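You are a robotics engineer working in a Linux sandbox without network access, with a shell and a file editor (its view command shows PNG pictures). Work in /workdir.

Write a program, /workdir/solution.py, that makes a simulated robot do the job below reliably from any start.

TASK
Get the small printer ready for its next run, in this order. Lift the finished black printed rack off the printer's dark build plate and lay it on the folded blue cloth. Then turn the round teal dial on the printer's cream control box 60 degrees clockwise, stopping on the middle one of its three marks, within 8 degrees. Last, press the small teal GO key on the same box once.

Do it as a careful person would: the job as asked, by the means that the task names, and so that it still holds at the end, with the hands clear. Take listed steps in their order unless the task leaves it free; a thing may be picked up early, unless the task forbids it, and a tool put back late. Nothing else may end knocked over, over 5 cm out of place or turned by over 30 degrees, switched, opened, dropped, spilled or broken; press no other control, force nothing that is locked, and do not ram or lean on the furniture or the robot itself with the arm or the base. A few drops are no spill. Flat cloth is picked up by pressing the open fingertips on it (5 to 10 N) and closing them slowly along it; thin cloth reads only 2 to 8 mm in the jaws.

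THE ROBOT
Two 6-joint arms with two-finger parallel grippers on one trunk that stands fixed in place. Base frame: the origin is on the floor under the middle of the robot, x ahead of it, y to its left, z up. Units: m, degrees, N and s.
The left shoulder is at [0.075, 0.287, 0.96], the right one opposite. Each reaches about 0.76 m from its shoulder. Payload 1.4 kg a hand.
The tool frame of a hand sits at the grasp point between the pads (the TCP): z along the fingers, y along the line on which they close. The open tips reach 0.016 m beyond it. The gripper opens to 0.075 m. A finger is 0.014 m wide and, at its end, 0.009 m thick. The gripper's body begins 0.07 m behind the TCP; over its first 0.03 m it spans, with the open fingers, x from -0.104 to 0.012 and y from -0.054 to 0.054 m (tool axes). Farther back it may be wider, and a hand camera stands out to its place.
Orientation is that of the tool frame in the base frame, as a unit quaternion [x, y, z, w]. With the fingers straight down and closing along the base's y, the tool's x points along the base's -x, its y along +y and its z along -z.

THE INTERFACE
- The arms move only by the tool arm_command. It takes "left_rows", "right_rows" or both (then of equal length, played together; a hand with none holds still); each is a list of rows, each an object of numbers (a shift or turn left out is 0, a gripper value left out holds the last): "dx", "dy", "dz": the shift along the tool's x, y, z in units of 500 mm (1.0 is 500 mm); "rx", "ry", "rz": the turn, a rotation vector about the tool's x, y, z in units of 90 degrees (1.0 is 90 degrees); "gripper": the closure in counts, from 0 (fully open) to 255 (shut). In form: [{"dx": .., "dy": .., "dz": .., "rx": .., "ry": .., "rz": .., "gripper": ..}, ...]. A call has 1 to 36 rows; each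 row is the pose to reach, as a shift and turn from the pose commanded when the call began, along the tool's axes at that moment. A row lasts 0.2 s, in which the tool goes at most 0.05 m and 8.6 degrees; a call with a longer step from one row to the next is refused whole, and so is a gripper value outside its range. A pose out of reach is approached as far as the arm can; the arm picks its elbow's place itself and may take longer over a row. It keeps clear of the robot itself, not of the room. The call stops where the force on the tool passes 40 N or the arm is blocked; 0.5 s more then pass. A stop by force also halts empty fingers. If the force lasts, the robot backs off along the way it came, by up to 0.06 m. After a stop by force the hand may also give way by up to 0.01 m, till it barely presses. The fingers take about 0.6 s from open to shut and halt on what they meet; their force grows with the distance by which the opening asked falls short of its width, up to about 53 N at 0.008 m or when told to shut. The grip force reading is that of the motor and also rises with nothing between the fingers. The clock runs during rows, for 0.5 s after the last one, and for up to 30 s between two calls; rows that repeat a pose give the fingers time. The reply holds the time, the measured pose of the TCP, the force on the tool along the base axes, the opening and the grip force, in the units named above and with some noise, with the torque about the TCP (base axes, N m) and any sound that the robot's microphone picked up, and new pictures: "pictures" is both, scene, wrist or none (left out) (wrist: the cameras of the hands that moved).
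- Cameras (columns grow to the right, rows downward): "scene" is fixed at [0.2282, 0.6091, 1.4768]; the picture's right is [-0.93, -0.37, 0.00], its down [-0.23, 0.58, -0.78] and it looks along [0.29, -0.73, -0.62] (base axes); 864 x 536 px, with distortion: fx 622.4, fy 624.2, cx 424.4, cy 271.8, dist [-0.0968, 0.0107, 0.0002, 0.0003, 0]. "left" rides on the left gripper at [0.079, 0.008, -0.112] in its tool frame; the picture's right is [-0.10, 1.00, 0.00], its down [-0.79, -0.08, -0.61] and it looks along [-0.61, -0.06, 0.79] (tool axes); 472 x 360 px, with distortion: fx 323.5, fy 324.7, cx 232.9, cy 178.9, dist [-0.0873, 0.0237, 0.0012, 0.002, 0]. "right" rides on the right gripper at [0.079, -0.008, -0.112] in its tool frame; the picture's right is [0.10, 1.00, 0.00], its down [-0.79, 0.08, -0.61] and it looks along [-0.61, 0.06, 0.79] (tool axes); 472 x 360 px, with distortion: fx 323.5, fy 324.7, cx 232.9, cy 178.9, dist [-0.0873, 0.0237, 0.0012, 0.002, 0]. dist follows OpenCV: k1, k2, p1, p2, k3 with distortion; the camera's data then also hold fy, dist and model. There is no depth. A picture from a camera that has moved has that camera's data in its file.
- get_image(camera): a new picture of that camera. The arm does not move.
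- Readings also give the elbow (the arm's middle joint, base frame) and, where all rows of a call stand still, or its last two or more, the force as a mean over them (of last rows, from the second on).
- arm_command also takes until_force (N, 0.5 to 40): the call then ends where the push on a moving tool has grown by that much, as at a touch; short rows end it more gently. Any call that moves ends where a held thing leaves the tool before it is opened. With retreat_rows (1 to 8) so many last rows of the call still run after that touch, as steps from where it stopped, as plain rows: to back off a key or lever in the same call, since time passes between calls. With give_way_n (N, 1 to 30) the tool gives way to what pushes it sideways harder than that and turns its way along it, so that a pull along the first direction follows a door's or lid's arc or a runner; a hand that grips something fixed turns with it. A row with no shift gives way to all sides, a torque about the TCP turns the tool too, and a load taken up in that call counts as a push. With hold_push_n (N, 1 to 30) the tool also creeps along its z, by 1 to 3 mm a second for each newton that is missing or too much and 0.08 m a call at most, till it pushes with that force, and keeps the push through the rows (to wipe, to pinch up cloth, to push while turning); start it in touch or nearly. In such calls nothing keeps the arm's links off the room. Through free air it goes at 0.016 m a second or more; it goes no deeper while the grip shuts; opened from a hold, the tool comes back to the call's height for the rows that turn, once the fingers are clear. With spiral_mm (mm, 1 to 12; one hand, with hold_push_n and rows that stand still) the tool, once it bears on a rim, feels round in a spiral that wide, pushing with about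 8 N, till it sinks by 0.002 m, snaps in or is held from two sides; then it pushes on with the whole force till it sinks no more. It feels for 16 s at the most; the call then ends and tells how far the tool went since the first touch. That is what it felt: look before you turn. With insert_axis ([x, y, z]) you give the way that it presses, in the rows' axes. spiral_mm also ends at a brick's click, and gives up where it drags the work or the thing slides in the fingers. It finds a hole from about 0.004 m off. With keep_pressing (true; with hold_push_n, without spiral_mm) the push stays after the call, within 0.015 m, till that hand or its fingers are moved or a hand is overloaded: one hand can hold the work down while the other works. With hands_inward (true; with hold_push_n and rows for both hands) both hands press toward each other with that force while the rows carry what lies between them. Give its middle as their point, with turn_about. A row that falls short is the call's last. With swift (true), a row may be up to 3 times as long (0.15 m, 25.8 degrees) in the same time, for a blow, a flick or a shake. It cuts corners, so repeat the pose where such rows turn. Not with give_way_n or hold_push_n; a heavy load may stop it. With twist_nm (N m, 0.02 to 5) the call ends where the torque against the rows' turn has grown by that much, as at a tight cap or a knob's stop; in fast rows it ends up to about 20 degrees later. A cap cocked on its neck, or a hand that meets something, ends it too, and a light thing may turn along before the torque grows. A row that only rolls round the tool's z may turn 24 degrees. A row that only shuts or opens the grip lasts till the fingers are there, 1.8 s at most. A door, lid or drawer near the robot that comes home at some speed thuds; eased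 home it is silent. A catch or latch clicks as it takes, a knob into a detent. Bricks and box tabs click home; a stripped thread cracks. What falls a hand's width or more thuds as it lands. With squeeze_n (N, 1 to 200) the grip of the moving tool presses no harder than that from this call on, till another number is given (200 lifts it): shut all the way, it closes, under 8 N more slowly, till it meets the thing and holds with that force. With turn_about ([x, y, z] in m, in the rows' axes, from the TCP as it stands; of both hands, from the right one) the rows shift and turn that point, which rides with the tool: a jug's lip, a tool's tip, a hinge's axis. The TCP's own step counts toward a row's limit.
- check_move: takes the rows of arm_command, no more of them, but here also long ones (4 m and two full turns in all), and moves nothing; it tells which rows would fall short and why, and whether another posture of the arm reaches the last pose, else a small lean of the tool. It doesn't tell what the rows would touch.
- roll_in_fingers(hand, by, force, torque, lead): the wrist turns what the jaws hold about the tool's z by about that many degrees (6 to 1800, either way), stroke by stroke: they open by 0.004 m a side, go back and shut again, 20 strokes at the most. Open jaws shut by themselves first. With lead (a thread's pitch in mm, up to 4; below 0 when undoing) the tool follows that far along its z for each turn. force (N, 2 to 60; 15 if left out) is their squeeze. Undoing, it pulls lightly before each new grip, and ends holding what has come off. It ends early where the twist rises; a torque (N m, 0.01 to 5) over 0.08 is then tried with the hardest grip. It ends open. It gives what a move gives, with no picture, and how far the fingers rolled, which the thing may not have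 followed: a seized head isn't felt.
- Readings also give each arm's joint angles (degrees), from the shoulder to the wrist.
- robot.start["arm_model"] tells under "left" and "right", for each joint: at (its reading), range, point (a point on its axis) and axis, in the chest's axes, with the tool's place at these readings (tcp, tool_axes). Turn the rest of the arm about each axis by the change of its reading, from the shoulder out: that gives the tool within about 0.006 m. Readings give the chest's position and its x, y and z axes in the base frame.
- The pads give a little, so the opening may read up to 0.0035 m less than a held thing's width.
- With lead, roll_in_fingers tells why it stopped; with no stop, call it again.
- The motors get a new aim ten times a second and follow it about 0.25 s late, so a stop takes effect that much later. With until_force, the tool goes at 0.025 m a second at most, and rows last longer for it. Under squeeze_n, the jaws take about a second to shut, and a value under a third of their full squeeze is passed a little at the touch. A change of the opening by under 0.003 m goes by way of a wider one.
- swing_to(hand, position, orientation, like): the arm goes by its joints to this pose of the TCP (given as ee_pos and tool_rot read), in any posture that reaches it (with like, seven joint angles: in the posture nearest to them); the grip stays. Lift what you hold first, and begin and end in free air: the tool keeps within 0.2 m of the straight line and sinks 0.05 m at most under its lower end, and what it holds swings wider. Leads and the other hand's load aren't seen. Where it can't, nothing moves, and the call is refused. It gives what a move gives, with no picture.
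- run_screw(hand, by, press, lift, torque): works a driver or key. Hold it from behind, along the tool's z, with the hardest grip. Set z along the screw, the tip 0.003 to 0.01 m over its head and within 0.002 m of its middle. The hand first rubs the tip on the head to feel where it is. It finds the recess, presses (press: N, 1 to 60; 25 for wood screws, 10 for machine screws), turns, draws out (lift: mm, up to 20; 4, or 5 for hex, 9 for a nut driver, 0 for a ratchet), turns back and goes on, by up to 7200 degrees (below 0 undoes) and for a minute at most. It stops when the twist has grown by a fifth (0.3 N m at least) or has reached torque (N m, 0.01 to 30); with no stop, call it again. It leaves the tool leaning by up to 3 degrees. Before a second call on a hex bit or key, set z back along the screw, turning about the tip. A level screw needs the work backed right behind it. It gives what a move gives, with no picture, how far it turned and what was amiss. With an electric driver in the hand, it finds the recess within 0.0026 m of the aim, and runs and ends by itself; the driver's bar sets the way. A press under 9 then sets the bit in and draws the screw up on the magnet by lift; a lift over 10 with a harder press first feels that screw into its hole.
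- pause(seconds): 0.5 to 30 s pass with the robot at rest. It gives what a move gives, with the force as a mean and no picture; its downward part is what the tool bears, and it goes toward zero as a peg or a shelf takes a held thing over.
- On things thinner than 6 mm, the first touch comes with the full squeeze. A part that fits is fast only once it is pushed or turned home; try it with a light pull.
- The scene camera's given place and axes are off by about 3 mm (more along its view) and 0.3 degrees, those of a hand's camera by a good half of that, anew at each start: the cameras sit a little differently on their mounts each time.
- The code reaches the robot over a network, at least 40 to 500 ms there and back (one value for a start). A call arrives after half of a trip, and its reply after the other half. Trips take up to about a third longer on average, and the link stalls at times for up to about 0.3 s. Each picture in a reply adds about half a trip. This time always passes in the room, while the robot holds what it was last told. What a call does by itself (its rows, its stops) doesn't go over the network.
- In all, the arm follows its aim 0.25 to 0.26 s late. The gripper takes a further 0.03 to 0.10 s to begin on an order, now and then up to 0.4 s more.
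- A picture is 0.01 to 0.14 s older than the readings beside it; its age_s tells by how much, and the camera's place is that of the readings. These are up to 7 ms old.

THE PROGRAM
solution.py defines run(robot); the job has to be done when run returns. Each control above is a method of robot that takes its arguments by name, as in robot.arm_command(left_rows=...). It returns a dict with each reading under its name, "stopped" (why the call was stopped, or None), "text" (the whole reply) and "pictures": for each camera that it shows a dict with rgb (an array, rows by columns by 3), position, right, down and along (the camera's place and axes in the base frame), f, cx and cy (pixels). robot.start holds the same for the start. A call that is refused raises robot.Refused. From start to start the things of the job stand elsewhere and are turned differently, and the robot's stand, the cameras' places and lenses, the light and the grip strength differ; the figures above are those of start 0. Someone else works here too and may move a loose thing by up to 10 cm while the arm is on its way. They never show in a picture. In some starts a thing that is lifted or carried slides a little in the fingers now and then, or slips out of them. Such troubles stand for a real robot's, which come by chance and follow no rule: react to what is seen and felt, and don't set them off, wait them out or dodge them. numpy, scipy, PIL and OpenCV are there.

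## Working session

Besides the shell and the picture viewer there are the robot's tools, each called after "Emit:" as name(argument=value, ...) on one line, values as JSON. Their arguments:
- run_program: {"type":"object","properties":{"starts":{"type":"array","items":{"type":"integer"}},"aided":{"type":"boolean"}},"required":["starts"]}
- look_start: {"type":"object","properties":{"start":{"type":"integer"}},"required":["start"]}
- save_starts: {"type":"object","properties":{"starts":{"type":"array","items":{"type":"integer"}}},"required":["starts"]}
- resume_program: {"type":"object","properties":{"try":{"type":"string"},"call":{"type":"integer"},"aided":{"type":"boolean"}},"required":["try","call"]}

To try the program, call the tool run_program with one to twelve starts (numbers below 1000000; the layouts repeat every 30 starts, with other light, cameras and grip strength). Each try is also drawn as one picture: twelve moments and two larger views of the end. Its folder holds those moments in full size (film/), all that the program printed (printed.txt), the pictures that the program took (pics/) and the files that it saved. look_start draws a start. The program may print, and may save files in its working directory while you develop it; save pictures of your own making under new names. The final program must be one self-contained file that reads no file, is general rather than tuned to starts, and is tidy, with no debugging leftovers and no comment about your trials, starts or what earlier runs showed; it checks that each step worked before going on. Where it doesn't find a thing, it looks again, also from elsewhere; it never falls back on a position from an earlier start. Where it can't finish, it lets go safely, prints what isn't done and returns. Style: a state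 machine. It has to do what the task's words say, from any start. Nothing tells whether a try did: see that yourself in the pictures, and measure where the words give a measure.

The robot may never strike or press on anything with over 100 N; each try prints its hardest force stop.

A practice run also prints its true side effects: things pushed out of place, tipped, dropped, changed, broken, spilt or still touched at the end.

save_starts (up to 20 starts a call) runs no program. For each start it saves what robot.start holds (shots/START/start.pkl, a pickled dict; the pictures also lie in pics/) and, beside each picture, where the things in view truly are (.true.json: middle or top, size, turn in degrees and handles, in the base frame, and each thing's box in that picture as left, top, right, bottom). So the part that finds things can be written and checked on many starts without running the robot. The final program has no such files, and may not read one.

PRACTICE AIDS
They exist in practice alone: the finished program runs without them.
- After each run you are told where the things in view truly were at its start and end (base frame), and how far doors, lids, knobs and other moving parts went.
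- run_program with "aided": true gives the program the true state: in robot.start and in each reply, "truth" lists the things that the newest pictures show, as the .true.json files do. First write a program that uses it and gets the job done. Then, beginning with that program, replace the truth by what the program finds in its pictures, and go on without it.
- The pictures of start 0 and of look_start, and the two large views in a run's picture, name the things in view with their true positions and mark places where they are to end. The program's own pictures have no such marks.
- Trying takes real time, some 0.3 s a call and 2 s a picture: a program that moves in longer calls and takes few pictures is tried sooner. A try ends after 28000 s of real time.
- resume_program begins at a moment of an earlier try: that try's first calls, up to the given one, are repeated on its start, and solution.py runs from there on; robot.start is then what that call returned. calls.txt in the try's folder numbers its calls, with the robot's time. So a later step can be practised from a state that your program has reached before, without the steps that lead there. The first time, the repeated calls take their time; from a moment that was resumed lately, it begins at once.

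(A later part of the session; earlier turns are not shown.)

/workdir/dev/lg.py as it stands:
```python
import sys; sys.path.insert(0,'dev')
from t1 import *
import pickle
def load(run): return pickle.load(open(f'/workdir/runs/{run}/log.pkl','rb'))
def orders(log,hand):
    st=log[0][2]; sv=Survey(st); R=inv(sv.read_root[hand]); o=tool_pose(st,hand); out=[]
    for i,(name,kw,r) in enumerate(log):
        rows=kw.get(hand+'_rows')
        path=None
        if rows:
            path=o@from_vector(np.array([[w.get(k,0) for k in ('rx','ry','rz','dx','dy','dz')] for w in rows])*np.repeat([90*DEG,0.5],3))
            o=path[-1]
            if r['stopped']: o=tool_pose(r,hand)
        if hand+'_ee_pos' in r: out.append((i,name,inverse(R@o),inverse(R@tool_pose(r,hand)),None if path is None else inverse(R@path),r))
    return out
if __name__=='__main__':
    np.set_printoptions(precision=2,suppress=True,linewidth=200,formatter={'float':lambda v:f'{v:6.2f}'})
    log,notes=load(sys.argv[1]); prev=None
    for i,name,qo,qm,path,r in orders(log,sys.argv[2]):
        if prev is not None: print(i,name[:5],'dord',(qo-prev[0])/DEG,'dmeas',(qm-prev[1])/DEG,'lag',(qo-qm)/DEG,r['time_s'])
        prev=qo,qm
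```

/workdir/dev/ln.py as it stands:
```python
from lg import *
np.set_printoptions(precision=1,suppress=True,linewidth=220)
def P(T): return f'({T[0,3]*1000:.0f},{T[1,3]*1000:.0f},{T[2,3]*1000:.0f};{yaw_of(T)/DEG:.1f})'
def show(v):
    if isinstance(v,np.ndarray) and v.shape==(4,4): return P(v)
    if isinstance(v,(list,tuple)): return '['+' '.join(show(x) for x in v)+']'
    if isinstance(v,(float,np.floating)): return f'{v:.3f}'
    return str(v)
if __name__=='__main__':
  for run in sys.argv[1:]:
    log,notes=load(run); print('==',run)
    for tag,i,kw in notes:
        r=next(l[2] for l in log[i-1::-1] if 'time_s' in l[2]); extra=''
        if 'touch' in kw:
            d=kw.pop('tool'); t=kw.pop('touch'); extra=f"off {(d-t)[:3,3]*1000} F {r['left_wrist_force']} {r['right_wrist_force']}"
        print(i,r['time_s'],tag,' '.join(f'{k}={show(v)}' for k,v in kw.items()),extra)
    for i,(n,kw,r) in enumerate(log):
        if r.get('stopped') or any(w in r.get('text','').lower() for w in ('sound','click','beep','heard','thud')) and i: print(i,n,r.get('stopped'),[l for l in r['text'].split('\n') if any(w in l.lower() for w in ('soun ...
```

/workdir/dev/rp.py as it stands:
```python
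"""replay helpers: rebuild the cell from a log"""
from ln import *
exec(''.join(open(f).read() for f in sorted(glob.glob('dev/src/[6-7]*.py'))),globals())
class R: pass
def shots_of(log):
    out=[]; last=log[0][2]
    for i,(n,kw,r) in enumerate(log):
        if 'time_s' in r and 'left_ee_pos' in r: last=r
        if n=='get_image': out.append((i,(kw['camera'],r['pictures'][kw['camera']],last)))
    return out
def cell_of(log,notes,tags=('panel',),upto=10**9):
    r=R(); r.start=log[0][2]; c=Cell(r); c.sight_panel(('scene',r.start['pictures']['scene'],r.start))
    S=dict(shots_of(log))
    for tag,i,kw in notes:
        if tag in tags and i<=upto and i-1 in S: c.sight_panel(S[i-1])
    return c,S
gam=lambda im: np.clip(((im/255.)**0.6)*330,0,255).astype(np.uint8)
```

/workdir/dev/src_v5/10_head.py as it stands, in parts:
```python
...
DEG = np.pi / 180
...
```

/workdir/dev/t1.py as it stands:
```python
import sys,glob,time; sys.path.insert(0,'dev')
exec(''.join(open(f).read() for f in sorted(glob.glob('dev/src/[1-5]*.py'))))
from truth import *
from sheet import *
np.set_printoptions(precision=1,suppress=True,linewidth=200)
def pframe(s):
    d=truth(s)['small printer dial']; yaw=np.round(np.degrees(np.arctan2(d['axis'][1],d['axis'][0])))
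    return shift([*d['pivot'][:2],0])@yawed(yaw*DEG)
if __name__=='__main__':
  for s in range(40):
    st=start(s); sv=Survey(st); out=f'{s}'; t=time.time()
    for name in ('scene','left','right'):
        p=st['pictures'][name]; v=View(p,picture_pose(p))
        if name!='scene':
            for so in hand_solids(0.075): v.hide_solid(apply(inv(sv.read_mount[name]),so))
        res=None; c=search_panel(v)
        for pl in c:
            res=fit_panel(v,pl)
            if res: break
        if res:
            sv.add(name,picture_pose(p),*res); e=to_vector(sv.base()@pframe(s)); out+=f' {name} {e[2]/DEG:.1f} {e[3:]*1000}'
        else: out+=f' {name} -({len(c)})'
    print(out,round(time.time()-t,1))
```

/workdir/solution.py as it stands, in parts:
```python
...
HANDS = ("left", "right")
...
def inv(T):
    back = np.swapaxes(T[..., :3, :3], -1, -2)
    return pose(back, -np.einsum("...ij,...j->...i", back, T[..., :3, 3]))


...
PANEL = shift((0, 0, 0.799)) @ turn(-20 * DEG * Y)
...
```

View /workdir/dev/z.png

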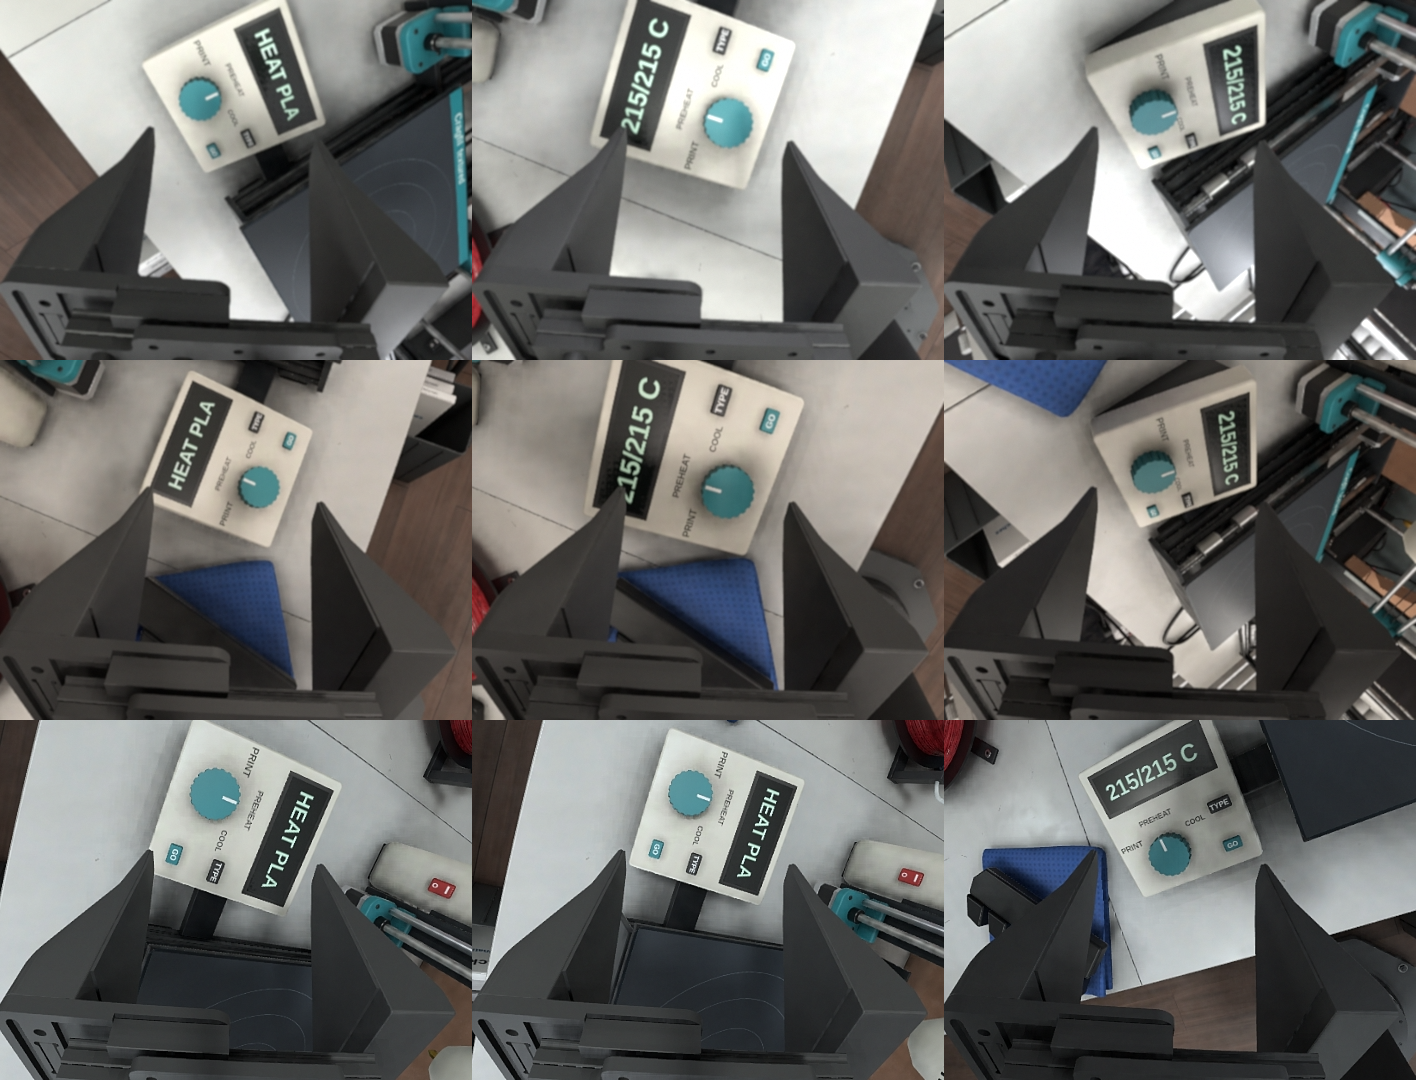

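```bash
cd /workdir; for i in 1 2 3 4 5 6; do echo "=== xk$i"; cat dev/xk$i.py; done; for d in runs/*; do if grep -q "def experiment" $d/solution.py 2>/dev/null && grep -q "plan_key)" $d/solution.py; then n=$(awk '/def experiment/,/dev recorder/' $d/solution.py | grep -c "plan_key"); if [ "$n" -gt 0 ]; then echo "##### $d"; head -c 700 $d/printed.txt; echo; fi; fi; done
```

```text
=== xk1
def experiment(job):
    cell=job.cell; arm=job.arm=cell.arms['left']
    touch=plan_key(arm)[1]
    def st(tag):
        r=cell.reply; t=inv(PANEL)@arm.tool()
        print(tag,r['time_s'],'tip',(apply(t,[0.007,0,0.016])-GO_KEY)*1000,'bear %.1f'%((tool_pose(r,arm.hand)[2,3]-arm.order[2,3])*1000),'F',r[arm.hand+'_wrist_force'],r.get('heard'))
    def pause(s):
        cell.reply=cell.robot.pause(seconds=s); st('  pause')
    arm.glide(above(touch,0.02)); 
    t2=touch@shift((0,0,0)); t2=shift(PANEL[:3,1]*0.004)@touch
    arm.settle(above(t2,0.012)); st('ready'); pause(2); pause(2)
    for k in range(10):
        arm.send(above(arm.order,np.array([-0.002,-0.004]))); st('down'); pause(2)
    for k in range(8):
        arm.send(above(arm.order,np.array([0.002,0.004]))); st('up'); pause(2)
    job.rise()
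=== xk2
def experiment(job):
    cell=job.cell; arm=job.arm=cell.arms[HAND]
    touch=plan_key(arm)[1]
    def tip(): return (apply(inv(PANEL)@arm.tool(),[0.007,0,0.016])-GO_KEY)*1000
    def st(tag):
        r=cell.reply
        return f"{tag} {tip()} {r.get('heard') or ''} |"
    def push(forces,K4):
        q=arm.joints(); root=cell.survey.arm(arm.hand)[0]
        p=lambda q: apply(root@forward(q),[[0.007,0,0.016]])[...,0,:]
        J=(p(q+1e-5*np.eye(6))-p(q))/1e-5
        dq=-(J@PANEL[:3,2])/np.array([80,80,80,K4,10,10])
        R=cell.survey.read_root[arm.hand]; q0=inverse(inv(R)@arm.order)
        arm.send(R@forward(q0+np.outer(forces,dq)))
    print('pitch',np.degrees(np.arcsin(-(inv(PANEL)@touch)[2,2])), 'q',arm.solve(touch)[0]/DEG)
    for K4 in (10,20,40):
      for rep in range(2):
        job.rise(0.03); job.line_up(touch)
        arm.glide(above(touch,0.008),pace=0.2); arm.settle(above(touch,0.008))
        s=f'K4 {K4} '+st('r'); arm.land(above(touch,0.002)); s+=st('l')
        for k in range(3):
            push([1,2],K4); s+=st('p')
        push([-3,-6,-8],K4); s+=st('u')
        print(s)
    job.rise()
=== xk3
def experiment(job):
    cell,arm,tip,push=tools(job)
    touch=plan_key(arm)[1]
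    print('pitch',np.degrees(np.arcsin(-(inv(PANEL)@touch)[2,2])), 'q',arm.solve(touch)[0]/DEG)
    def st(tag):
        r=cell.reply; tr=r.get('truth'); tr=tr.get('things',tr) if isinstance(tr,dict) else tr
        now=[t.get('now') for t in (tr or []) if isinstance(t,dict) and t.get('name')=='go key']
        print(tag,tip(),r[HAND+'_wrist_force'],now,r.get('heard') or '')
    job.rise(0.03); job.line_up(touch)
    arm.glide(above(touch,0.008),pace=0.2); arm.settle(above(touch,0.008)); st('r')
    for k in range(9): push([0.4],pictures='wrist'); st(f'{0.4*k+0.4:.1f}')
    for k in range(12): push([-0.4],pictures='wrist'); st(f'{3.6-0.4*k-0.4:.1f}')
    job.rise()
=== xk4
def key_touch(heading,pitch):
    heading,pitch=np.array([heading*DEG]),np.array([pitch*DEG])
    lowest_edge = np.outer(np.clip(np.cos(pitch) / 0.25, -1, 1), TIP_HALF_WIDTH * X) + TIP_REACH * Z
    return (PANEL @ shift(GO_KEY) @ leaning(heading, pitch, lowest_edge))[0]
def experiment(job):
    cell,arm,tip,push=tools(job)
    arm.grip(0)
    opts=[(h,p) for h in range(-180,180,15) for p in (45,55,65,75,85) if ease(arm,key_touch(h,p)[None],0)[0]>0.3]
    print(opts)
    rng=np.random.default_rng(0); job.rise(0.04)
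    for k in rng.permutation(len(opts))[:N]:
        touch=key_touch(*opts[k]); s=f'{opts[k]} bend {arm.solve(touch)[0][2]/DEG:.0f}'
        job.hover(touch)
        for rep in range(3):
            job.line_up(touch)
            arm.glide(above(touch,0.008),pace=0.2); arm.settle(above(touch,0.008))
            s+=f' | {tip()}'+(' PRE' if cell.reply.get('heard') else '')
            try: push(ROWS)
            except Trouble: s+=' STOP'
            s+=f" n={str(cell.reply.get('heard')).count('click')}"
            job.rise(0.03); s+=' POST' if cell.reply.get('heard') else ''
        print(s)
=== xk5
def key_touch(heading,pitch):
    heading,pitch=np.array([heading*DEG]),np.array([pitch*DEG])
    lowest_edge = np.outer(np.clip(np.cos(pitch) / 0.25, -1, 1), TIP_HALF_WIDTH * X) + TIP_REACH * Z
    return (PANEL @ shift(GO_KEY) @ leaning(heading, pitch, lowest_edge))[0]
def experiment(job):
    cell,arm,tip,push=tools(job)
    arm.grip(0); job.rise(0.04)
    n=lambda: str(cell.reply.get('heard')).count('click')
    for o in OPTS:
        touch=key_touch(*o)
        if ease(arm,touch[None],0)[0]<=0: print(o,'no'); continue
        s=f'{o} bend {arm.solve(touch)[0][2]/DEG:.0f}'
        job.hover(touch)
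        for style in STYLES:
          s+=f' | {style}:'
          for rep in range(REPS):
            job.line_up(touch)
            arm.glide(above(touch,0.008),pace=0.2); arm.settle(above(touch,0.008))
            s+=' '+('PRE' if n() else '')
            try:
                if style=='tap': push([1,2.5,4,4,0,-3]); s+=str(n())
                if style=='old':
                    for k in range(8):
                        arm.send(above(arm.order, np.array([-0.003, -0.006])))
                        if n(): break
                    s+=str(n())
                if style=='step':
                    for k in range(8):
                        push([0.4,0.8])
                        if n(): break
                    s+=str(n())
            except Trouble: s+='STOP'
            job.rise(0.03); s+='+'*n()
        print(s)
=== xk6

def experiment(job):
    cell=job.cell
    send=Arm.send; track=[]
    def send2(self,orders,grip=None):
        send(self,orders,grip)
        if 'touch' in job.__dict__: track.append(((self.tool()-job.touch)[:3,3]*1000,str(cell.reply.get('heard')).count('click'),len(orders)))
    Arm.send=send2
    views=job.panel_views(30)
    for k in range(8):
        next(views)
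        job.touch=job.planned(plan_key); track.clear()
        job.stroke_key(job.touch)
        low=[t for t in track if np.linalg.norm(t[0])<32]
        print(job.arm.hand,'clicks',sum(t[1] for t in track),'z',np.array([t[0][2] for t in low]).round().astype(int).tolist(),'at',[t[0] for t in track if t[1]])
##### runs/014_start5
ready 252.5 tip [ 4.3  3.  11.8] bear 6.4 F [5.0, -4.4, 0.1] None
  pause 255.3 tip [ 4.   3.2 11.4] bear 5.9 F [-0.9, -0.3, 0.4] None
  pause 258.1 tip [ 3.9  3.2 10.9] bear 5.4 F [1.2, 0.3, 0.7] None
down 259.3 tip [ 4.4  2.2 11. ] bear 9.7 F [0.5, -0.4, 2.0] None
  pause 262.1 tip [ 4.3  2.4 10.7] bear 9.4 F [1.0, -0.1, 1.5] None
down 263.4 tip [2.8 2.7 7.1] bear 9.5 F [-2.9, 3.0, 1.8] None
  pause 266.2 tip [2.8 2.8 7.1] bear 9.4 F [-1.5, 0.7, 1.0] None
down 267.5 tip [1.9 2.1 3.9] bear 10.1 F [1.4, -1.3, 1.4] None
  pause 270.3 tip [1.7 2.4 3.6] bear 9.8 F [-0.6, 1.0, 1.4] None
down 271.6 tip [1.  1.5 1.7] bear 11.8 F [-4.7, 3.2, 1.5] None
  pause 274.4 tip [1.1 1.4 1.8] bear 11.9 F [0.
##### runs/015_start5
pitch 54.99999999999997 q [-35.9  63.   40.8  24.1  10.3  18.9]
K4 10 r [ 3.3 -1.2  9.2]  |l [0.2 0.  2.2] click |p [ 1.7  0.7 -0. ] click |p [ 2.   1.2 -1.2]  |p [ 2.2  1.2 -1.9]  |u [-0.  -2.4  3.1] click |
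K4 10 r [ 3.6 -0.   7.6]  |l [0.7 2.3 1.8]  |p [ 0.9  2.5 -0. ] click |p [ 0.6  2.8 -1.3]  |p [ 0.9  3.  -2. ]  |u [-1.3 -2.6  3.5] click |
K4 20 r [1.5 0.1 5.4]  |l [ 1.3 -1.3  1.5]  |p [ 1.  -1.7 -0.5] click |p [ 0.8 -1.3 -1.3]  |p [ 0.6 -1.  -1.9]  |u [-2.  -3.4  2.6] click |
K4 20 r [2.4 0.5 5.9]  |l [ 1.3 -0.3  1.5]  |p [ 1.3 -0.6 -0.2] click |p [ 1.3 -0.2 -1.4]  |p [ 0.8  0.7 -2.1]  |u [ 0.  -2.2  3.9]  |
Traceback (most recent call last):
  File "solution.py", line 1416, in run
##### runs/016_start5
pitch 54.99999999999997 q [-35.9  63.   40.8  24.1  10.3  18.9]
r [3.4 0.4 8.3] [-7.4, 4.8, 0.1] [-0.0] 
0.4 [2.4 1.8 6. ] [-8.1, 6.4, 0.5] [-0.0] 
0.8 [0.6 3.5 3.6] [-11.3, 9.1, 1.5] [-0.0] 
1.2 [2.  3.4 2.6] [-10.4, 8.3, 0.2] [-0.0] 
1.6 [1.9 3.5 2.2] [-10.7, 7.6, 0.8] [0.0001] 
2.0 [1.8 3.  0.9] [3.0, -1.8, 2.6] [0.0016] click
2.4 [2.  3.2 0.6] [0.3, -0.5, 2.2] [0.0016] 
2.8 [1.9 3.4 0.6] [-3.5, 2.5, 2.7] [0.0012] 
3.2 [ 1.9  3.6 -0.3] [-3.9, 2.4, 2.8] [0.002] 
3.6 [ 2.   3.7 -0.5] [-3.4, 1.4, 3.0] [0.002] 
3.2 [2.2 3.5 0. ] [3.5, -3.7, 2.9] [0.002] 
Traceback (most recent call last):
  File "solution.py", line 1415, in run
    _run(_REC)
    ~~~~^^^^^^
  File "solution.py", line 1368, in
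##### runs/041_start118
right clicks 1 z [29, 23, 15, 10, 5, 1] at [array([ 1.5, -0.8,  0.7])]
right clicks 1 z [30, 19, 20, 13, 17, 13, 6, 5, 3, 0] at [array([2.2, 1. , 0.4])]
right clicks 2 z [32, 17, 12, 6, 2, 1] at [array([1.7, 0.5, 1. ]), array([-13.7,  -0.5,  39.7])]
right clicks 1 z [15, 17, 16, 8, 3, 1] at [array([2.5, 1.4, 1.1])]
right clicks 2 z [20, 16, 16, 9, 2, 1] at [array([1.9, 0.5, 1.2]), array([-14.5,  -4.3,  34.1])]
right clicks 1 z [19, 16, 11, 5, 2] at [array([3.6, 0.7, 2.1])]
right clicks 1 z [16, 18, 6, 15, 15, 15, 9, 8, 4, 2] at [array([2.9, 2.5, 2.1])]
right clicks 2 z [31, 21, 20, 12, 9, 2, 1] at [array([1.6, 0. , 0.9]), array([-15.1,  -4.6,  34.4])]

##### runs/042_start118
right q [ 39.   64.9  32.4  41.1   4.1 -53.3] axis [ 32.1  34.2 -88.3]
Traceback (most recent call last):
  File "solution.py", line 1749, in run
    _run(_REC)
    ~~~~^^^^^^
  File "solution.py", line 1699, in run
    experiment(job)
    ~~~~~~~~~~^^^^^
  File "solution.py", line 1719, in experiment
    if 'old' in style: job.rise()
                       ~~~~~~~~^^
  File "solution.py", line 1460, in rise
    arm.glide(target, pace=0.3)
    ~~~~~~~~~^^^^^^^^^^^^^^^^^^
  File "solution.py", line 969, in glide
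    self.follow(between(self.tool(), target, np.linspace(0, 1, 30)), pace)
    ~~~~~~~~~~~^^^^^^^^^^^^^^^^^^^^^^^^^^^^^^^^^^^^^^^^^^^^^^^^^^^^^^^^^^^
  File "solution.py", line 947, i
##### runs/043_start118
right q [ 39.   64.9  32.4  41.1   4.1 -53.3] axis [ 32.1  34.2 -88.3]
brisk 1 1 1 1 1 1 1 1 1 1 1 1 1 1 1 1 1 1 1 1
soft 1 1 1 1 1 1 1 1 1 1 1 1 1 1 1 1 1 1 1 1

##### runs/044_start75
right q [19.7 65.9 33.4 28.2 10.1 -2. ] axis [ 62.7 -10.6 -77.2]
brisk 1 1 1 1 1 1 1 1 1 1 1 1
soft 1 1 1 1 1 1 1 1 1 1 1 1

##### runs/045_start23
right q [  33.7   36.8   86.8   23.3    4.7 -100.6] axis [ 34.2   0.  -94. ]
brisk 1 1 1 1 1 1 1 1 1 1 1 1
soft 1 1 1 1 1 1 1 1 1 1 1 1

##### runs/046_start97
right q [ 29.2  67.1  28.4  51.3   5.8 -98.9] axis [ 34.2   0.  -94. ]
brisk 1 1 1 1 1 1 1 1 1 1 1 1
soft 1 1 1 1 1 1 1 1 1 1 1 1

##### runs/050_start494
right q [ 29.6  67.7  27.9  51.5   5.3 -98.8] axis [ 34.2   0.  -94. ]
Traceback (most recent call last):
  File "solution.py", line 1755, in run
    _run(_REC)
    ~~~~^^^^^^
  File "solution.py", line 1705, in run
    experiment(job)
    ~~~~~~~~~~^^^^^
  File "solution.py", line 1726, in experiment
    if 'brisk' in style: arm.send(above(arm.order,np.array([0.03,0.05,0.06])))
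                         ~~~~~~~~^^^^^^^^^^^^^^^^^^^^^^^^^^^^^^^^^^^^^^^^^^^^^
  File "solution.py", line 930, in send
    raise Trouble(f"the {self.hand} arm was stopped: {reply['stopped']}")
<run_path>.Trouble: the right arm was stopped: stopped in row 2 (right hand): the force on the tool passed its limit at 40 N 
```

```bash
cd /workdir && tail -3 runs/042_start118/printed.txt; tail -3 runs/015_start5/printed.txt; tail -3 runs/016_start5/printed.txt;  cat dev/xkb.py; for r in 017 018 019 020; do ls -d runs/${r}_*; done; python - <<'E'
import sys; sys.path.insert(0,'dev')
from lg import *
np.set_printoptions(precision=2,suppress=True,linewidth=200,formatter={'float':lambda v:f'{v:6.2f}'})
log,notes=load('042_start118')
for i,(n,k,r) in enumerate(log):
    if r.get('heard') or r.get('stopped'): print(i,n,len(k.get('right_rows',[])),r['time_s'],r['right_ee_pos'],r['right_wrist_force'],r['heard'] if 'heard' in r else None,r['stopped'])
log,notes=load('049_start494'); prev=None
for i,name,qo,qm,path,r in orders(log,'right'):
    if 96<i<108 and prev is not None: print(i,name[:5],'dord',(qo-prev[0])/DEG,'dmeas',(qm-prev[1])/DEG,'lag',(qo-qm)/DEG,r['time_s'])
    prev=qo,qm
E
```

```text
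    raise Trouble(f"the {self.hand} arm was stopped: {reply['stopped']}")
<run_path>.Trouble: the right arm was stopped: stopped in row 4 (right hand): the force on the tool passed its limit at 40 N (the readings are from after the stop); the commanded pose is now the measured one

    raise Trouble(f"the {self.hand} arm was stopped: {reply['stopped']}")
<run_path>.Trouble: the left arm was stopped: stopped in row 3 (left hand): the force on the tool passed its limit at 40 N (the readings are from after the stop); the commanded pose is now the measured one

    raise Trouble(f"the {self.hand} arm was stopped: {reply['stopped']}")
<run_path>.Trouble: the left arm was stopped: stopped in row 1 (left hand): the force on the tool passed its limit at 40 N (the readings are from after the stop); the commanded pose is now the measured one

def tools(job):
    cell=job.cell; arm=job.arm=cell.arms[HAND]
    def tip(): return (apply(inv(PANEL)@arm.tool(),[0.007,0,0.016])-GO_KEY)*1000
    def push(forces,K4=15,**kw):
        q=arm.joints(); root=cell.survey.arm(arm.hand)[0]
        p=lambda q: apply(root@forward(q),[[0.007,0,0.016]])[...,0,:]
        J=(p(q+1e-5*np.eye(6))-p(q))/1e-5
        dq=-(J@PANEL[:3,2])/np.array([80,80,80,K4,10,10])
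        R=cell.survey.read_root[arm.hand]; q0=inverse(inv(R)@arm.order)
        arm.send(R@forward(q0+np.outer(forces,dq)),**kw)
    return cell,arm,tip,push
runs/017_start5
runs/018_start7
runs/019_start7
runs/020_start16
runs/020_start17
runs/020_start19
runs/020_start24
runs/020_start28
runs/020_start39
15 arm_command 2 236.6 [0.55, 0.0711, 0.8188] [-0.7, 0.7, 2.1] click None
26 arm_command 2 251.9 [0.5504, 0.0695, 0.8179] [0.1, 1.6, 3.0] click None
37 arm_command 2 266.3 [0.5497, 0.0704, 0.8181] [-5.3, -3.0, 2.4] click None
49 arm_command 2 282.5 [0.5506, 0.0719, 0.8181] [-1.5, -0.3, 3.5] click None
63 arm_command 2 300.4 [0.5509, 0.0709, 0.8197] [4.3, 4.5, 2.8] click None
75 arm_command 2 317.0 [0.5491, 0.0696, 0.8182] [-1.9, -1.0, 3.4] click None
87 arm_command 2 332.7 [0.548, 0.0682, 0.8171] [-2.9, -1.0, 3.4] click None
88 arm_command 8 335.2 [0.5298, 0.0646, 0.8507] [9.4, 6.0, -2.5] click, click None
100 arm_command 2 350.7 [0.5497, 0.0702, 0.8182] [5.2, 4.3, 3.3] click None
112 arm_command 2 366.4 [0.5486, 0.0735, 0.8184] [1.4, 1.7, 2.4] click None
123 arm_command 2 381.4 [0.5492, 0.0674, 0.8179] [2.4, 1.4, 2.2] click None
135 arm_command 2 397.2 [0.5487, 0.0683, 0.8178] [2.5, 1.8, 3.4] click None
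147 arm_command 2 413.9 [0.5483, 0.0694, 0.8175] [0.8, 1.4, 3.4] click None
163 arm_command 2 434.3 [0.5489, 0.0714, 0.8191] [9.9, 7.5, 1.5] click None
179 arm_command 2 455.5 [0.5537, 0.0721, 0.8196] [4.1, 2.9, 3.9] click None
188 arm_command 2 467.9 [0.5514, 0.0695, 0.8195] [0.9, 0.8, 3.3] click None
201 arm_command 2 485.6 [0.5504, 0.071, 0.8188] [2.1, 2.1, 3.1] click None
212 arm_command 2 499.8 [0.549, 0.069, 0.8178] [-1.9, -1.4, 1.6] click None
227 arm_command 2 520.4 [0.5469, 0.0706, 0.8167] [0.6, 1.0, 3.2] click None
239 arm_command 2 536.3 [0.5506, 0.0722, 0.8183] [5.9, 6.2, 4.9] click None
250 arm_command 2 551.8 [0.5494, 0.0672, 0.8172] [-1.7, -0.7, 3.6] click None
260 arm_command 2 565.4 [0.5498, 0.0723, 0.8177] [1.2, 1.4, 3.9] click None
276 arm_command 2 586.3 [0.5537, 0.073, 0.8208] [2.9, 2.7, 2.5] click None
291 arm_command 2 605.6 [0.5504, 0.0702, 0.8182] [3.4, 3.9, 2.6] click None
308 arm_command 2 628.8 [0.5496, 0.0705, 0.8182] [5.8, 3.6, 2.9] click None
324 arm_command 2 649.3 [0.5501, 0.0712, 0.8188] [6.9, 5.4, 2.3] click None
325 arm_command 8 650.7 [0.5476, 0.0727, 0.8191] [1.3, 0.2, -0.1] click, click, click stopped in row 4 (right hand): the force on the tool passed its limit at 40 N (the readings are from after the stop); the commanded pose is now the measured one
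97 arm_c dord [  0.13   0.68  -0.36   0.39  -0.22  -0.51] dmeas [  0.17  -0.07   0.49  -0.16  -0.21  -0.71] lag [  0.08   1.41  -1.18   0.92  -0.23  -0.31] 184.7
98 arm_c dord [ -0.05   0.76  -0.88   0.57  -0.01   0.20] dmeas [ -0.03   1.22  -1.48   1.19  -0.06  -0.03] lag [  0.06   0.95  -0.58   0.30  -0.18  -0.09] 185.8
99 arm_c dord [  0.30   8.43  -9.81   1.35  -0.09   0.29] dmeas [  0.26   8.47  -9.73   1.34  -0.12   0.13] lag [  0.10   0.92  -0.66   0.31  -0.15   0.07] 187.7
100 arm_c dord [  0.00   0.10   1.17  -1.27  -0.00   0.00] dmeas [  0.00  -0.18   0.60  -0.93   0.07  -0.06] lag [  0.10   1.20  -0.09  -0.02  -0.22   0.13] 188.8
101 arm_c dord [  0.00   0.16   1.04  -1.20  -0.00   0.00] dmeas [  0.06   0.47   1.19  -1.16  -0.09   0.12] lag [  0.04   0.89  -0.24  -0.07  -0.13   0.01] 189.9
102 arm_c dord [  0.00   0.22   0.93  -1.15   0.00   0.00] dmeas [ -0.04   0.13   0.40  -0.87   0.12  -0.11] lag [  0.08   0.99   0.29  -0.35  -0.25   0.12] 191.1
103 arm_c dord [  0.00   0.27   0.82  -1.10  -0.00   0.00] dmeas [  0.01   0.15   0.30  -0.54   0.06   0.03] lag [  0.07   1.11   0.81  -0.90  -0.31   0.10] 192.2
104 arm_c dord [  0.00   0.32   0.73  -1.05  -0.00   0.00] dmeas [  0.10  -0.17   0.72  -0.76  -0.34   0.21] lag [ -0.02   1.60   0.82  -1.19   0.03  -0.11] 193.3
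105 arm_c dord [ -0.00   0.03 -13.73  13.70   0.00  -0.00] dmeas [ -0.01   1.59 -13.76  13.08   0.13  -0.24] lag [ -0.01   0.04   0.85  -0.58  -0.11   0.13] 194.9
106 arm_c dord [  0.00   0.00   0.00   0.00   0.00   0.00] dmeas [ -0.03  -0.37   1.71  -0.95   0.17  -0.07] lag [  0.02   0.41  -0.86   0.37  -0.28   0.21] 196.4
107 arm_c dord [ 14.38 -15.53  29.76 -20.35 -30.58  -6.97] dmeas [ 14.41 -13.83  28.08 -19.26 -30.55  -6.38] lag [ -0.01  -1.30   0.82  -0.72  -0.31  -0.38] 198.8
```

```bash
cd /workdir && cat dev/src/10_head.py dev/src/30_kin.py; grep -n "GO_KEY\|^PANEL\|TYPE_KEY\|TIP_" dev/src/20_models.py; for d in runs/017_* runs/018_* runs/019_* ; do echo $d; head -c 1500 $d/printed.txt; done
```

```text
"""Get the small printer ready for its next run.

The job is a state machine (see Job): find the printer, lay the rack on the cloth, turn the
dial to its middle mark, press GO once, and take the hands away.

The arms' readings are off by degrees, so every picture of the control panel also serves to
calibrate the camera and the arm that took it (see Survey). All planning is done in the printer's
frame: origin on the floor under the dial, x into the desk, y to the left, z up.
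Lengths are in metres and angles in radians unless a name says otherwise.
"""
from collections import Counter, defaultdict

import cv2
import numpy as np
from scipy.ndimage import map_coordinates
from scipy.optimize import least_squares
from scipy.spatial.transform import Rotation

DEG = np.pi / 180
X, Y, Z = np.eye(3)
HANDS = ("left", "right")


class Trouble(Exception):
    """A step did not work out as planned."""


# ---------------------------------------------------------------- poses and shapes

def unit(v):
    return v / np.linalg.norm(v, axis=-1, keepdims=True)


def pose(axes=np.eye(3), origin=(0, 0, 0)):
    """4 x 4 pose; like most helpers here it also takes stacks of values."""
    axes, origin = np.asarray(axes, float), np.asarray(origin, float)
    T = np.zeros(np.broadcast_shapes(axes.shape[:-2], origin.shape[:-1]) + (4, 4))
    T[..., :3, :3], T[..., :3, 3], T[..., 3, 3] = axes, origin, 1
    return T


def shift(v):
    return pose(origin=v)


def turn(rotvec):
    rotvec = np.asarray(rotvec, float)
    axes = Rotation.from_rotvec(rotvec.reshape(-1, 3)).as_matrix()
    return pose(axes.reshape(rotvec.shape[:-1] + (3, 3)))


def yawed(angle):
    return turn(np.multiply.outer(angle, Z))


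def above(T, height):
    return shift(np.multiply.outer(height, Z)) @ T


def inv(T):
    back = np.swapaxes(T[..., :3, :3], -1, -2)
    return pose(back, -np.einsum("...ij,...j->...i", back, T[..., :3, 3]))


def apply(T, points):
    return np.asarray(points, float) @ np.swapaxes(T[..., :3, :3], -1, -2) + (
        T[:3, 3] if T.ndim == 2 else T[..., None, :3, 3])


def from_vector(v):
    """Pose from six numbers: a rotation vector and a shift."""
    return shift(v[..., 3:6]) @ turn(v[..., :3])


def to_vector(T):
    rotvec = Rotation.from_matrix(T[..., :3, :3].reshape(-1, 3, 3)).as_rotvec()
    return np.concatenate([rotvec.reshape(T.shape[:-2] + (3,)), T[..., :3, 3]], -1)


def between(A, B, share):
    """Poses on the straight way from A to B."""
    return A @ from_vector(np.multiply.outer(share, to_vector(inv(A) @ B)))


def yaw_of(T):
    return np.arctan2(T[..., 1, 0], T[..., 0, 0])


def wrap(angle, period=2 * np.pi):
    return (angle + period / 2) % period - period / 2


def grid(*axes):
    """All combinations of the given values, one flat array for each."""
    return [a.ravel() for a in np.meshgrid(*axes, indexing="ij")]


def rectangle(x0, x1, y0, y1):
    return np.array([(x0, y0), (x1, y0), (x1, y1), (x0, y1)])


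def circle(radius, count=24):
    angles = np.arange(count) * 2 * np.pi / count
    return radius * np.c_[np.cos(angles), np.sin(angles)]


def level(polygon, z):
    return np.c_[polygon, np.full(len(polygon), z)]


def prism(polygon, z0, z1):
    return np.vstack([level(polygon, z0), level(polygon, z1)])


# ---------------------------------------------------------------- the arm

# Joint values: azimuth, shoulder, elbow bend (0 is straight), wrist pitch, wrist swing, roll.
# An arm's root frame lies on its first axis at the height of the shoulder.
SHOULDER_OUT, UPPER_ARM, FOREARM, WRIST, FOREARM_KINK = 0.02, 0.264, 0.2522, 0.074, 13.76 * DEG
HUB_TO_TCP = np.array([0.044, 0, 0.1663])
JOINT_LOW = np.array([-140, -80, 14, -85, -84, -114]) * DEG
JOINT_HIGH = np.array([140, 112, 155, 85, 84, 114]) * DEG
FULL_OPENING, TIP_REACH, TIP_HALF_WIDTH = 0.075, 0.016, 0.007
FINGERTIP_BALLS = 6


def _fingers(opening):
    """Outline of each finger (tool frame) at its tip, its waist and its root."""
    half = opening / 2
    cuts = ((TIP_REACH, -0.007, 0.007, 0.0, 0.006), (-0.020, -0.042, 0.009, -0.001, 0.016),
            (-0.050, -0.104, 0.012, -0.003, 0.035), (-0.066, -0.104, 0.012, -0.003, 0.035))
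    return [[level(rectangle(x0, x1, side * (half + y0), side * (half + y1)), z) for z, x0, x1, y0, y1 in cuts]
            for side in (-1, 1)]


def hand_balls(opening):
    """Balls (x, y, z, radius) in the tool frame that stand for the hand; fingertips first."""
    half = opening / 2
    balls = [(x, s * (half + 0.004), 0.011, 0.005) for x in (-0.003, 0.003) for s in (-1, 1)]
    balls += [(x, s * (half + 0.008), -0.022, 0.006) for x in (0.004, -0.036) for s in (-1, 1)]
    for s in (-1, 1):
        balls += [(x, s * (half + 0.017), -0.038, 0.009) for x in (-0.004, -0.025)]
        balls += [(x, s * (half + 0.025), -0.056, 0.011) for x in (0.002, -0.048, -0.096)]
        balls += [(x, s * 0.022, -0.072, 0.014) for x in (-0.002, -0.048, -0.092)]
    balls += [(-0.044, 0, z, 0.031) for z in (-0.105, -0.14, -0.175)] + [(-0.08, 0, -0.098, 0.02)]
    balls += [(0.088, 0, -0.118, 0.02), (0.055, 0, -0.121, 0.009), (0.025, 0, -0.121, 0.009)]
    return np.array(balls)


def _chain(q):
    """Tool pose and the balls (centres, radii) of the links, in the root frame."""
    azimuth, shoulder, bend, pitch, swing, roll = (q[..., i, None] for i in range(6))
    out, across = np.cos(azimuth) * X + np.sin(azimuth) * Y, np.cos(azimuth) * Y - np.sin(azimuth) * X

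    def heading(angle):
        return np.sin(angle) * out + np.cos(angle) * Z

    start = SHOULDER_OUT * out
    elbow = start + UPPER_ARM * heading(shoulder)
    wrist = elbow + FOREARM * heading(shoulder + bend)
    slope = shoulder + bend + FOREARM_KINK + pitch
    hub, inward = wrist + WRIST * heading(slope), heading(slope + np.pi / 2)
    z = np.cos(swing) * heading(slope) + np.sin(swing) * across
    x = np.cos(roll) * inward + np.sin(roll) * np.cross(z, inward)
    tool = pose(np.stack([x, np.cross(z, x), z], -1), hub + HUB_TO_TCP[0] * x + HUB_TO_TCP[2] * z)
    knee = elbow + 0.06 * heading(shoulder + bend + FOREARM_KINK - np.pi / 2)
    centres = [start + (elbow - start) * t for t in (0.35, 0.7, 1)]
    centres += [knee + (wrist - knee) * t for t in (0, 0.25, 0.5, 0.75, 1)] + [hub - 0.07 * inward]
    return tool, np.stack(centres, -2), np.array([0.045, 0.045, 0.055, 0.05, 0.04, 0.04, 0.04, 0.045, 0.045])


def forward(q):
    return _chain(q)[0]


def inverse(T):
    """Joint values for a tool pose in the root frame; out of reach, the bend comes out as 0."""
    x, z = T[..., :3, 0], T[..., :3, 2]
    hub = T[..., :3, 3] - T[..., :3, :3] @ HUB_TO_TCP
    azimuth = np.arctan2(hub[..., 1], hub[..., 0])
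    out = np.cos(azimuth)[..., None] * X + np.sin(azimuth)[..., None] * Y
    slope = np.arctan2((z * out).sum(-1), z[..., 2]) % (2 * np.pi)
    swing = np.arcsin(np.clip((z * np.cross(Z, out)).sum(-1), -1, 1))
    far = (hub * out).sum(-1) - SHOULDER_OUT - WRIST * np.sin(slope)
    high = hub[..., 2] - WRIST * np.cos(slope)
    bend = np.arccos(np.clip((far ** 2 + high ** 2 - UPPER_ARM ** 2 - FOREARM ** 2) / (2 * UPPER_ARM * FOREARM), -1, 1))
    shoulder = np.arctan2(far, high) - np.arctan2(FOREARM * np.sin(bend), UPPER_ARM + FOREARM * np.cos(bend))
    inward = np.cos(slope)[..., None] * out - np.sin(slope)[..., None] * Z
    roll = np.arctan2((np.cross(inward, x) * z).sum(-1), (inward * x).sum(-1))
    return np.stack([azimuth, shoulder, bend, slope - shoulder - bend - FOREARM_KINK, swing, roll], -1)


def joint_room(q):
    """How far the joints are from their nearest limit; negative beyond it."""
    return np.minimum(q - JOINT_LOW, JOINT_HIGH - q).min(-1)


def arm_balls(root, q, opening):
    """Centres and radii of the balls that stand for an arm; fingertips first."""
    tool, centres, radii = _chain(q)
    hand = hand_balls(opening)
    centres = np.concatenate([apply(tool, hand[:, :3]), centres], -2)
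    return apply(root, centres), np.r_[hand[:, 3], radii]


def hand_solids(opening):
    """Convex pieces (tool frame) of the hand that its own camera sees."""
    pieces = [np.vstack(cuts[i:i + 2]) for cuts in _fingers(opening) for i in range(3)]
    return pieces + [prism(rectangle(-0.104, 0.012, -0.075, 0.075), -0.075, -0.060)]


9:PANEL = shift((0, 0, 0.799)) @ turn(-20 * DEG * Y)
10:PANEL_MIDDLE = apply(PANEL, (0.025, -0.012, 0))
13:GO_KEY = np.array([-0.012, -0.048, 0.0012])
14:PANEL_PARTS = [apply(PANEL, part) for part in (
runs/017_start5
[(-120, 45), (-105, 45), (-105, 55), (-90, 45), (-90, 55), (-75, 45), (-75, 55), (-60, 45), (-60, 55), (-45, 45), (-45, 55), (-30, 45)]
(-45, 45) bend 52 | [ 2.8 -0.8  7.4] n=2 | [2.3 0.9 5.3] n=2 | [2.2 0.6 5.7] n=1
(-105, 55) bend 34 | [ 3.4 -0.8  9. ] n=2 | [ 3.6 -1.8 10. ] n=2 | [2.  0.9 5.4] n=1
(-60, 45) bend 60 | [2.2 1.2 4.8] n=0 | [2.1 1.1 6.3] n=2 | [1.1 0.6 5. ] n=1
(-90, 55) bend 41 | [ 2.9 -0.4  8.6] STOP n=2 | [ 2.3 -0.1  7.3] n=1 | [2.3 0.2 8.1] STOP n=3
(-75, 45) bend 63 | [ 2.6 -0.7  7.3] n=1 | [3.  0.4 5.7] n=1 | [ 3.  -0.9  7.6] n=1
(-30, 45) bend 37 | [2.6 0.1 7.7] n=1 | [ 2.4 -0.5  6.4] n=1 | [ 2.3 -0.9  7.2] n=2
runs/018_start7
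(90, 80) no
(90, 70) no
(90, 60) no
(60, 75) no
(0, 60) bend 64 | tap: 2 2 1 1 | old: 1 1 0 1
runs/019_start7
(90, 100) bend 35 | tap: 2 2 4 0 1 4 | old: 1 1 1 1 1 1 | step: 0 1+++ 1 1 1 1
(90, 90) bend 29 | tap: 0 1 1 1 STOP 0 | old: 1 1 1 1 1 1 | step: 1 1 1 2 1 1
(15, 70) bend 43 | tap: 0 1 2 1 2 2 | old: 1 1 1 1 1 1 | step: 1 1 1 1 1 1
```

```bash
cd /workdir && cat > dev/t27.py <<'E'
from rp import *
import os
seen={}
for d in sorted(glob.glob('runs/0[2-4]*_start*'),reverse=True):
    run=os.path.basename(d); st=int(run.split('start')[1]); L=st%30
    if L in seen or not os.path.exists(d+'/log.pkl'): continue
    src=open(d+'/solution.py').read()
    if 'def experiment' in src: continue
    log,notes=load(run)
    ps=[(i,kw) for t,i,kw in notes if t=='press' and 'height' not in kw]
    if not ps: continue
    i,kw=ps[0]
    for hand in HANDS:
        if log[i-1][1].get(hand+'_rows'): h=hand
    r=log[i-1][2]
    seen[L]=(run,h,r[h+'_joint angles'],np.round(np.degrees(np.arcsin(-(inv(PANEL)@kw['touch'])[2,2]))))
for L in sorted(seen): print(L,*seen[L])
E
python dev/t27.py; ls -la --time-style=full-iso runs/048_start*/printed.txt runs/050_start494/printed.txt runs/049_start494/printed.txt dev/xk_.py| awk '{print $7,$9}'; nproc
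```

```text
0 047_start120 right [29.5, 66.1, 0.0, 45.8, 49.2, 87.4, -101.6] 85.0
1 040_start91 right [28.1, 49.0, 0.0, 76.6, 31.6, 82.4, -97.1] 90.0
2 040_start92 right [22.7, 58.5, 0.0, 59.0, 44.6, 81.6, -97.6] 90.0
3 047_start123 right [35.3, 46.6, 0.0, 81.1, 28.4, 87.4, -101.0] 90.0
4 047_start124 right [22.8, 57.4, 0.0, 60.8, 42.3, 82.2, -99.4] 90.0
5 034_start65 right [31.0, 62.2, 0.0, 51.1, 42.9, 85.6, -96.0] 90.0
6 034_start66 right [23.5, 54.5, 0.0, 66.1, 36.6, 82.8, -98.4] 90.0
7 040_start97 right [29.5, 68.4, 0.0, 39.9, 53.2, 84.4, -97.6] 90.0
8 031_start8 right [19.9, 43.7, 0.0, 85.8, 28.3, 79.0, -97.9] 90.0
9 040_start99 right [26.9, 53.9, 0.0, 68.6, 40.0, 81.8, -100.5] 90.0
10 021_start40 right [26.4, 41.0, 0.0, 91.7, 27.1, 83.6, -99.9] 90.0
11 038_start11 right [35.3, 63.8, 0.0, 49.2, 48.3, 88.1, -101.1] 90.0
12 031_start12 right [22.4, 60.9, 0.0, 54.3, 48.0, 81.7, -100.1] 90.0
13 047_start133 right [26.0, 41.3, 0.0, 91.3, 27.1, 82.6, -101.5] 90.0
14 049_start494 right [29.5, 68.7, 0.0, 39.4, 53.7, 85.0, -96.3] 90.0
15 034_start75 right [19.7, 66.8, 0.0, 45.6, 30.6, 82.8, 6.4] 70.0
16 034_start76 right [30.8, 66.7, 0.0, 45.0, 49.1, 90.2, -101.6] 85.0
17 034_start77 right [27.0, 42.9, 0.0, 87.2, 28.8, 83.2, -95.7] 90.0
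18 033_start18 right [28.2, 53.0, 0.0, 70.1, 38.2, 84.9, -95.9] 90.0
19 040_start109 right [42.7, 62.0, 0.0, 51.7, 49.6, 103.2, -43.9] 90.0
20 047_start140 right [35.7, 55.5, 0.0, 63.9, 34.5, 84.9, -98.2] 90.0
21 047_start141 right [21.3, 43.9, 0.0, 85.6, 28.6, 83.1, -97.4] 90.0
22 030_start22 right [27.8, 51.4, 0.0, 72.5, 36.4, 83.0, -99.5] 90.0
23 031_start23 right [34.2, 36.6, 0.0, 99.0, 20.7, 86.8, -100.0] 90.0
24 047_start144 right [34.2, 61.7, 0.0, 53.5, 44.7, 84.5, -99.6] 90.0
25 032_start25 right [26.9, 55.0, 0.0, 66.2, 40.2, 81.3, -96.0] 90.0
26 033_start26 right [20.2, 45.5, 0.0, 82.5, 30.6, 79.4, -96.3] 90.0
27 032_start27 right [24.1, 56.6, 0.0, 61.8, 39.6, 82.8, -97.6] 90.0
28 047_start148 right [38.9, 64.6, 0.0, 46.9, 36.3, 84.4, -52.8] 70.0
29 031_start29 right [33.4, 45.7, 0.0, 82.8, 27.7, 82.7, -100.8] 90.0
18:55:54.320246761 dev/xk_.py
18:49:34.500797007 runs/048_start305/printed.txt
18:45:33.724232035 runs/048_start336/printed.txt
18:46:09.256232879 runs/048_start368/printed.txt
18:46:17.480233074 runs/048_start400/printed.txt
18:45:01.908231280 runs/048_start431/printed.txt
18:45:59.200232640 runs/048_start462/printed.txt
18:47:30.792234813 runs/048_start494/printed.txt
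18:45:23.568231794 runs/048_start525/printed.txt
18:46:32.353127999 runs/048_start556/printed.txt
18:45:48.570274210 runs/048_start587/printed.txt
18:45:15.684231607 runs/048_start618/printed.txt
18:46:02.580232720 runs/048_start652/printed.txt
18:54:48.036245188 runs/049_start494/printed.txt
19:04:14.364258627 runs/050_start494/printed.txt
2
```

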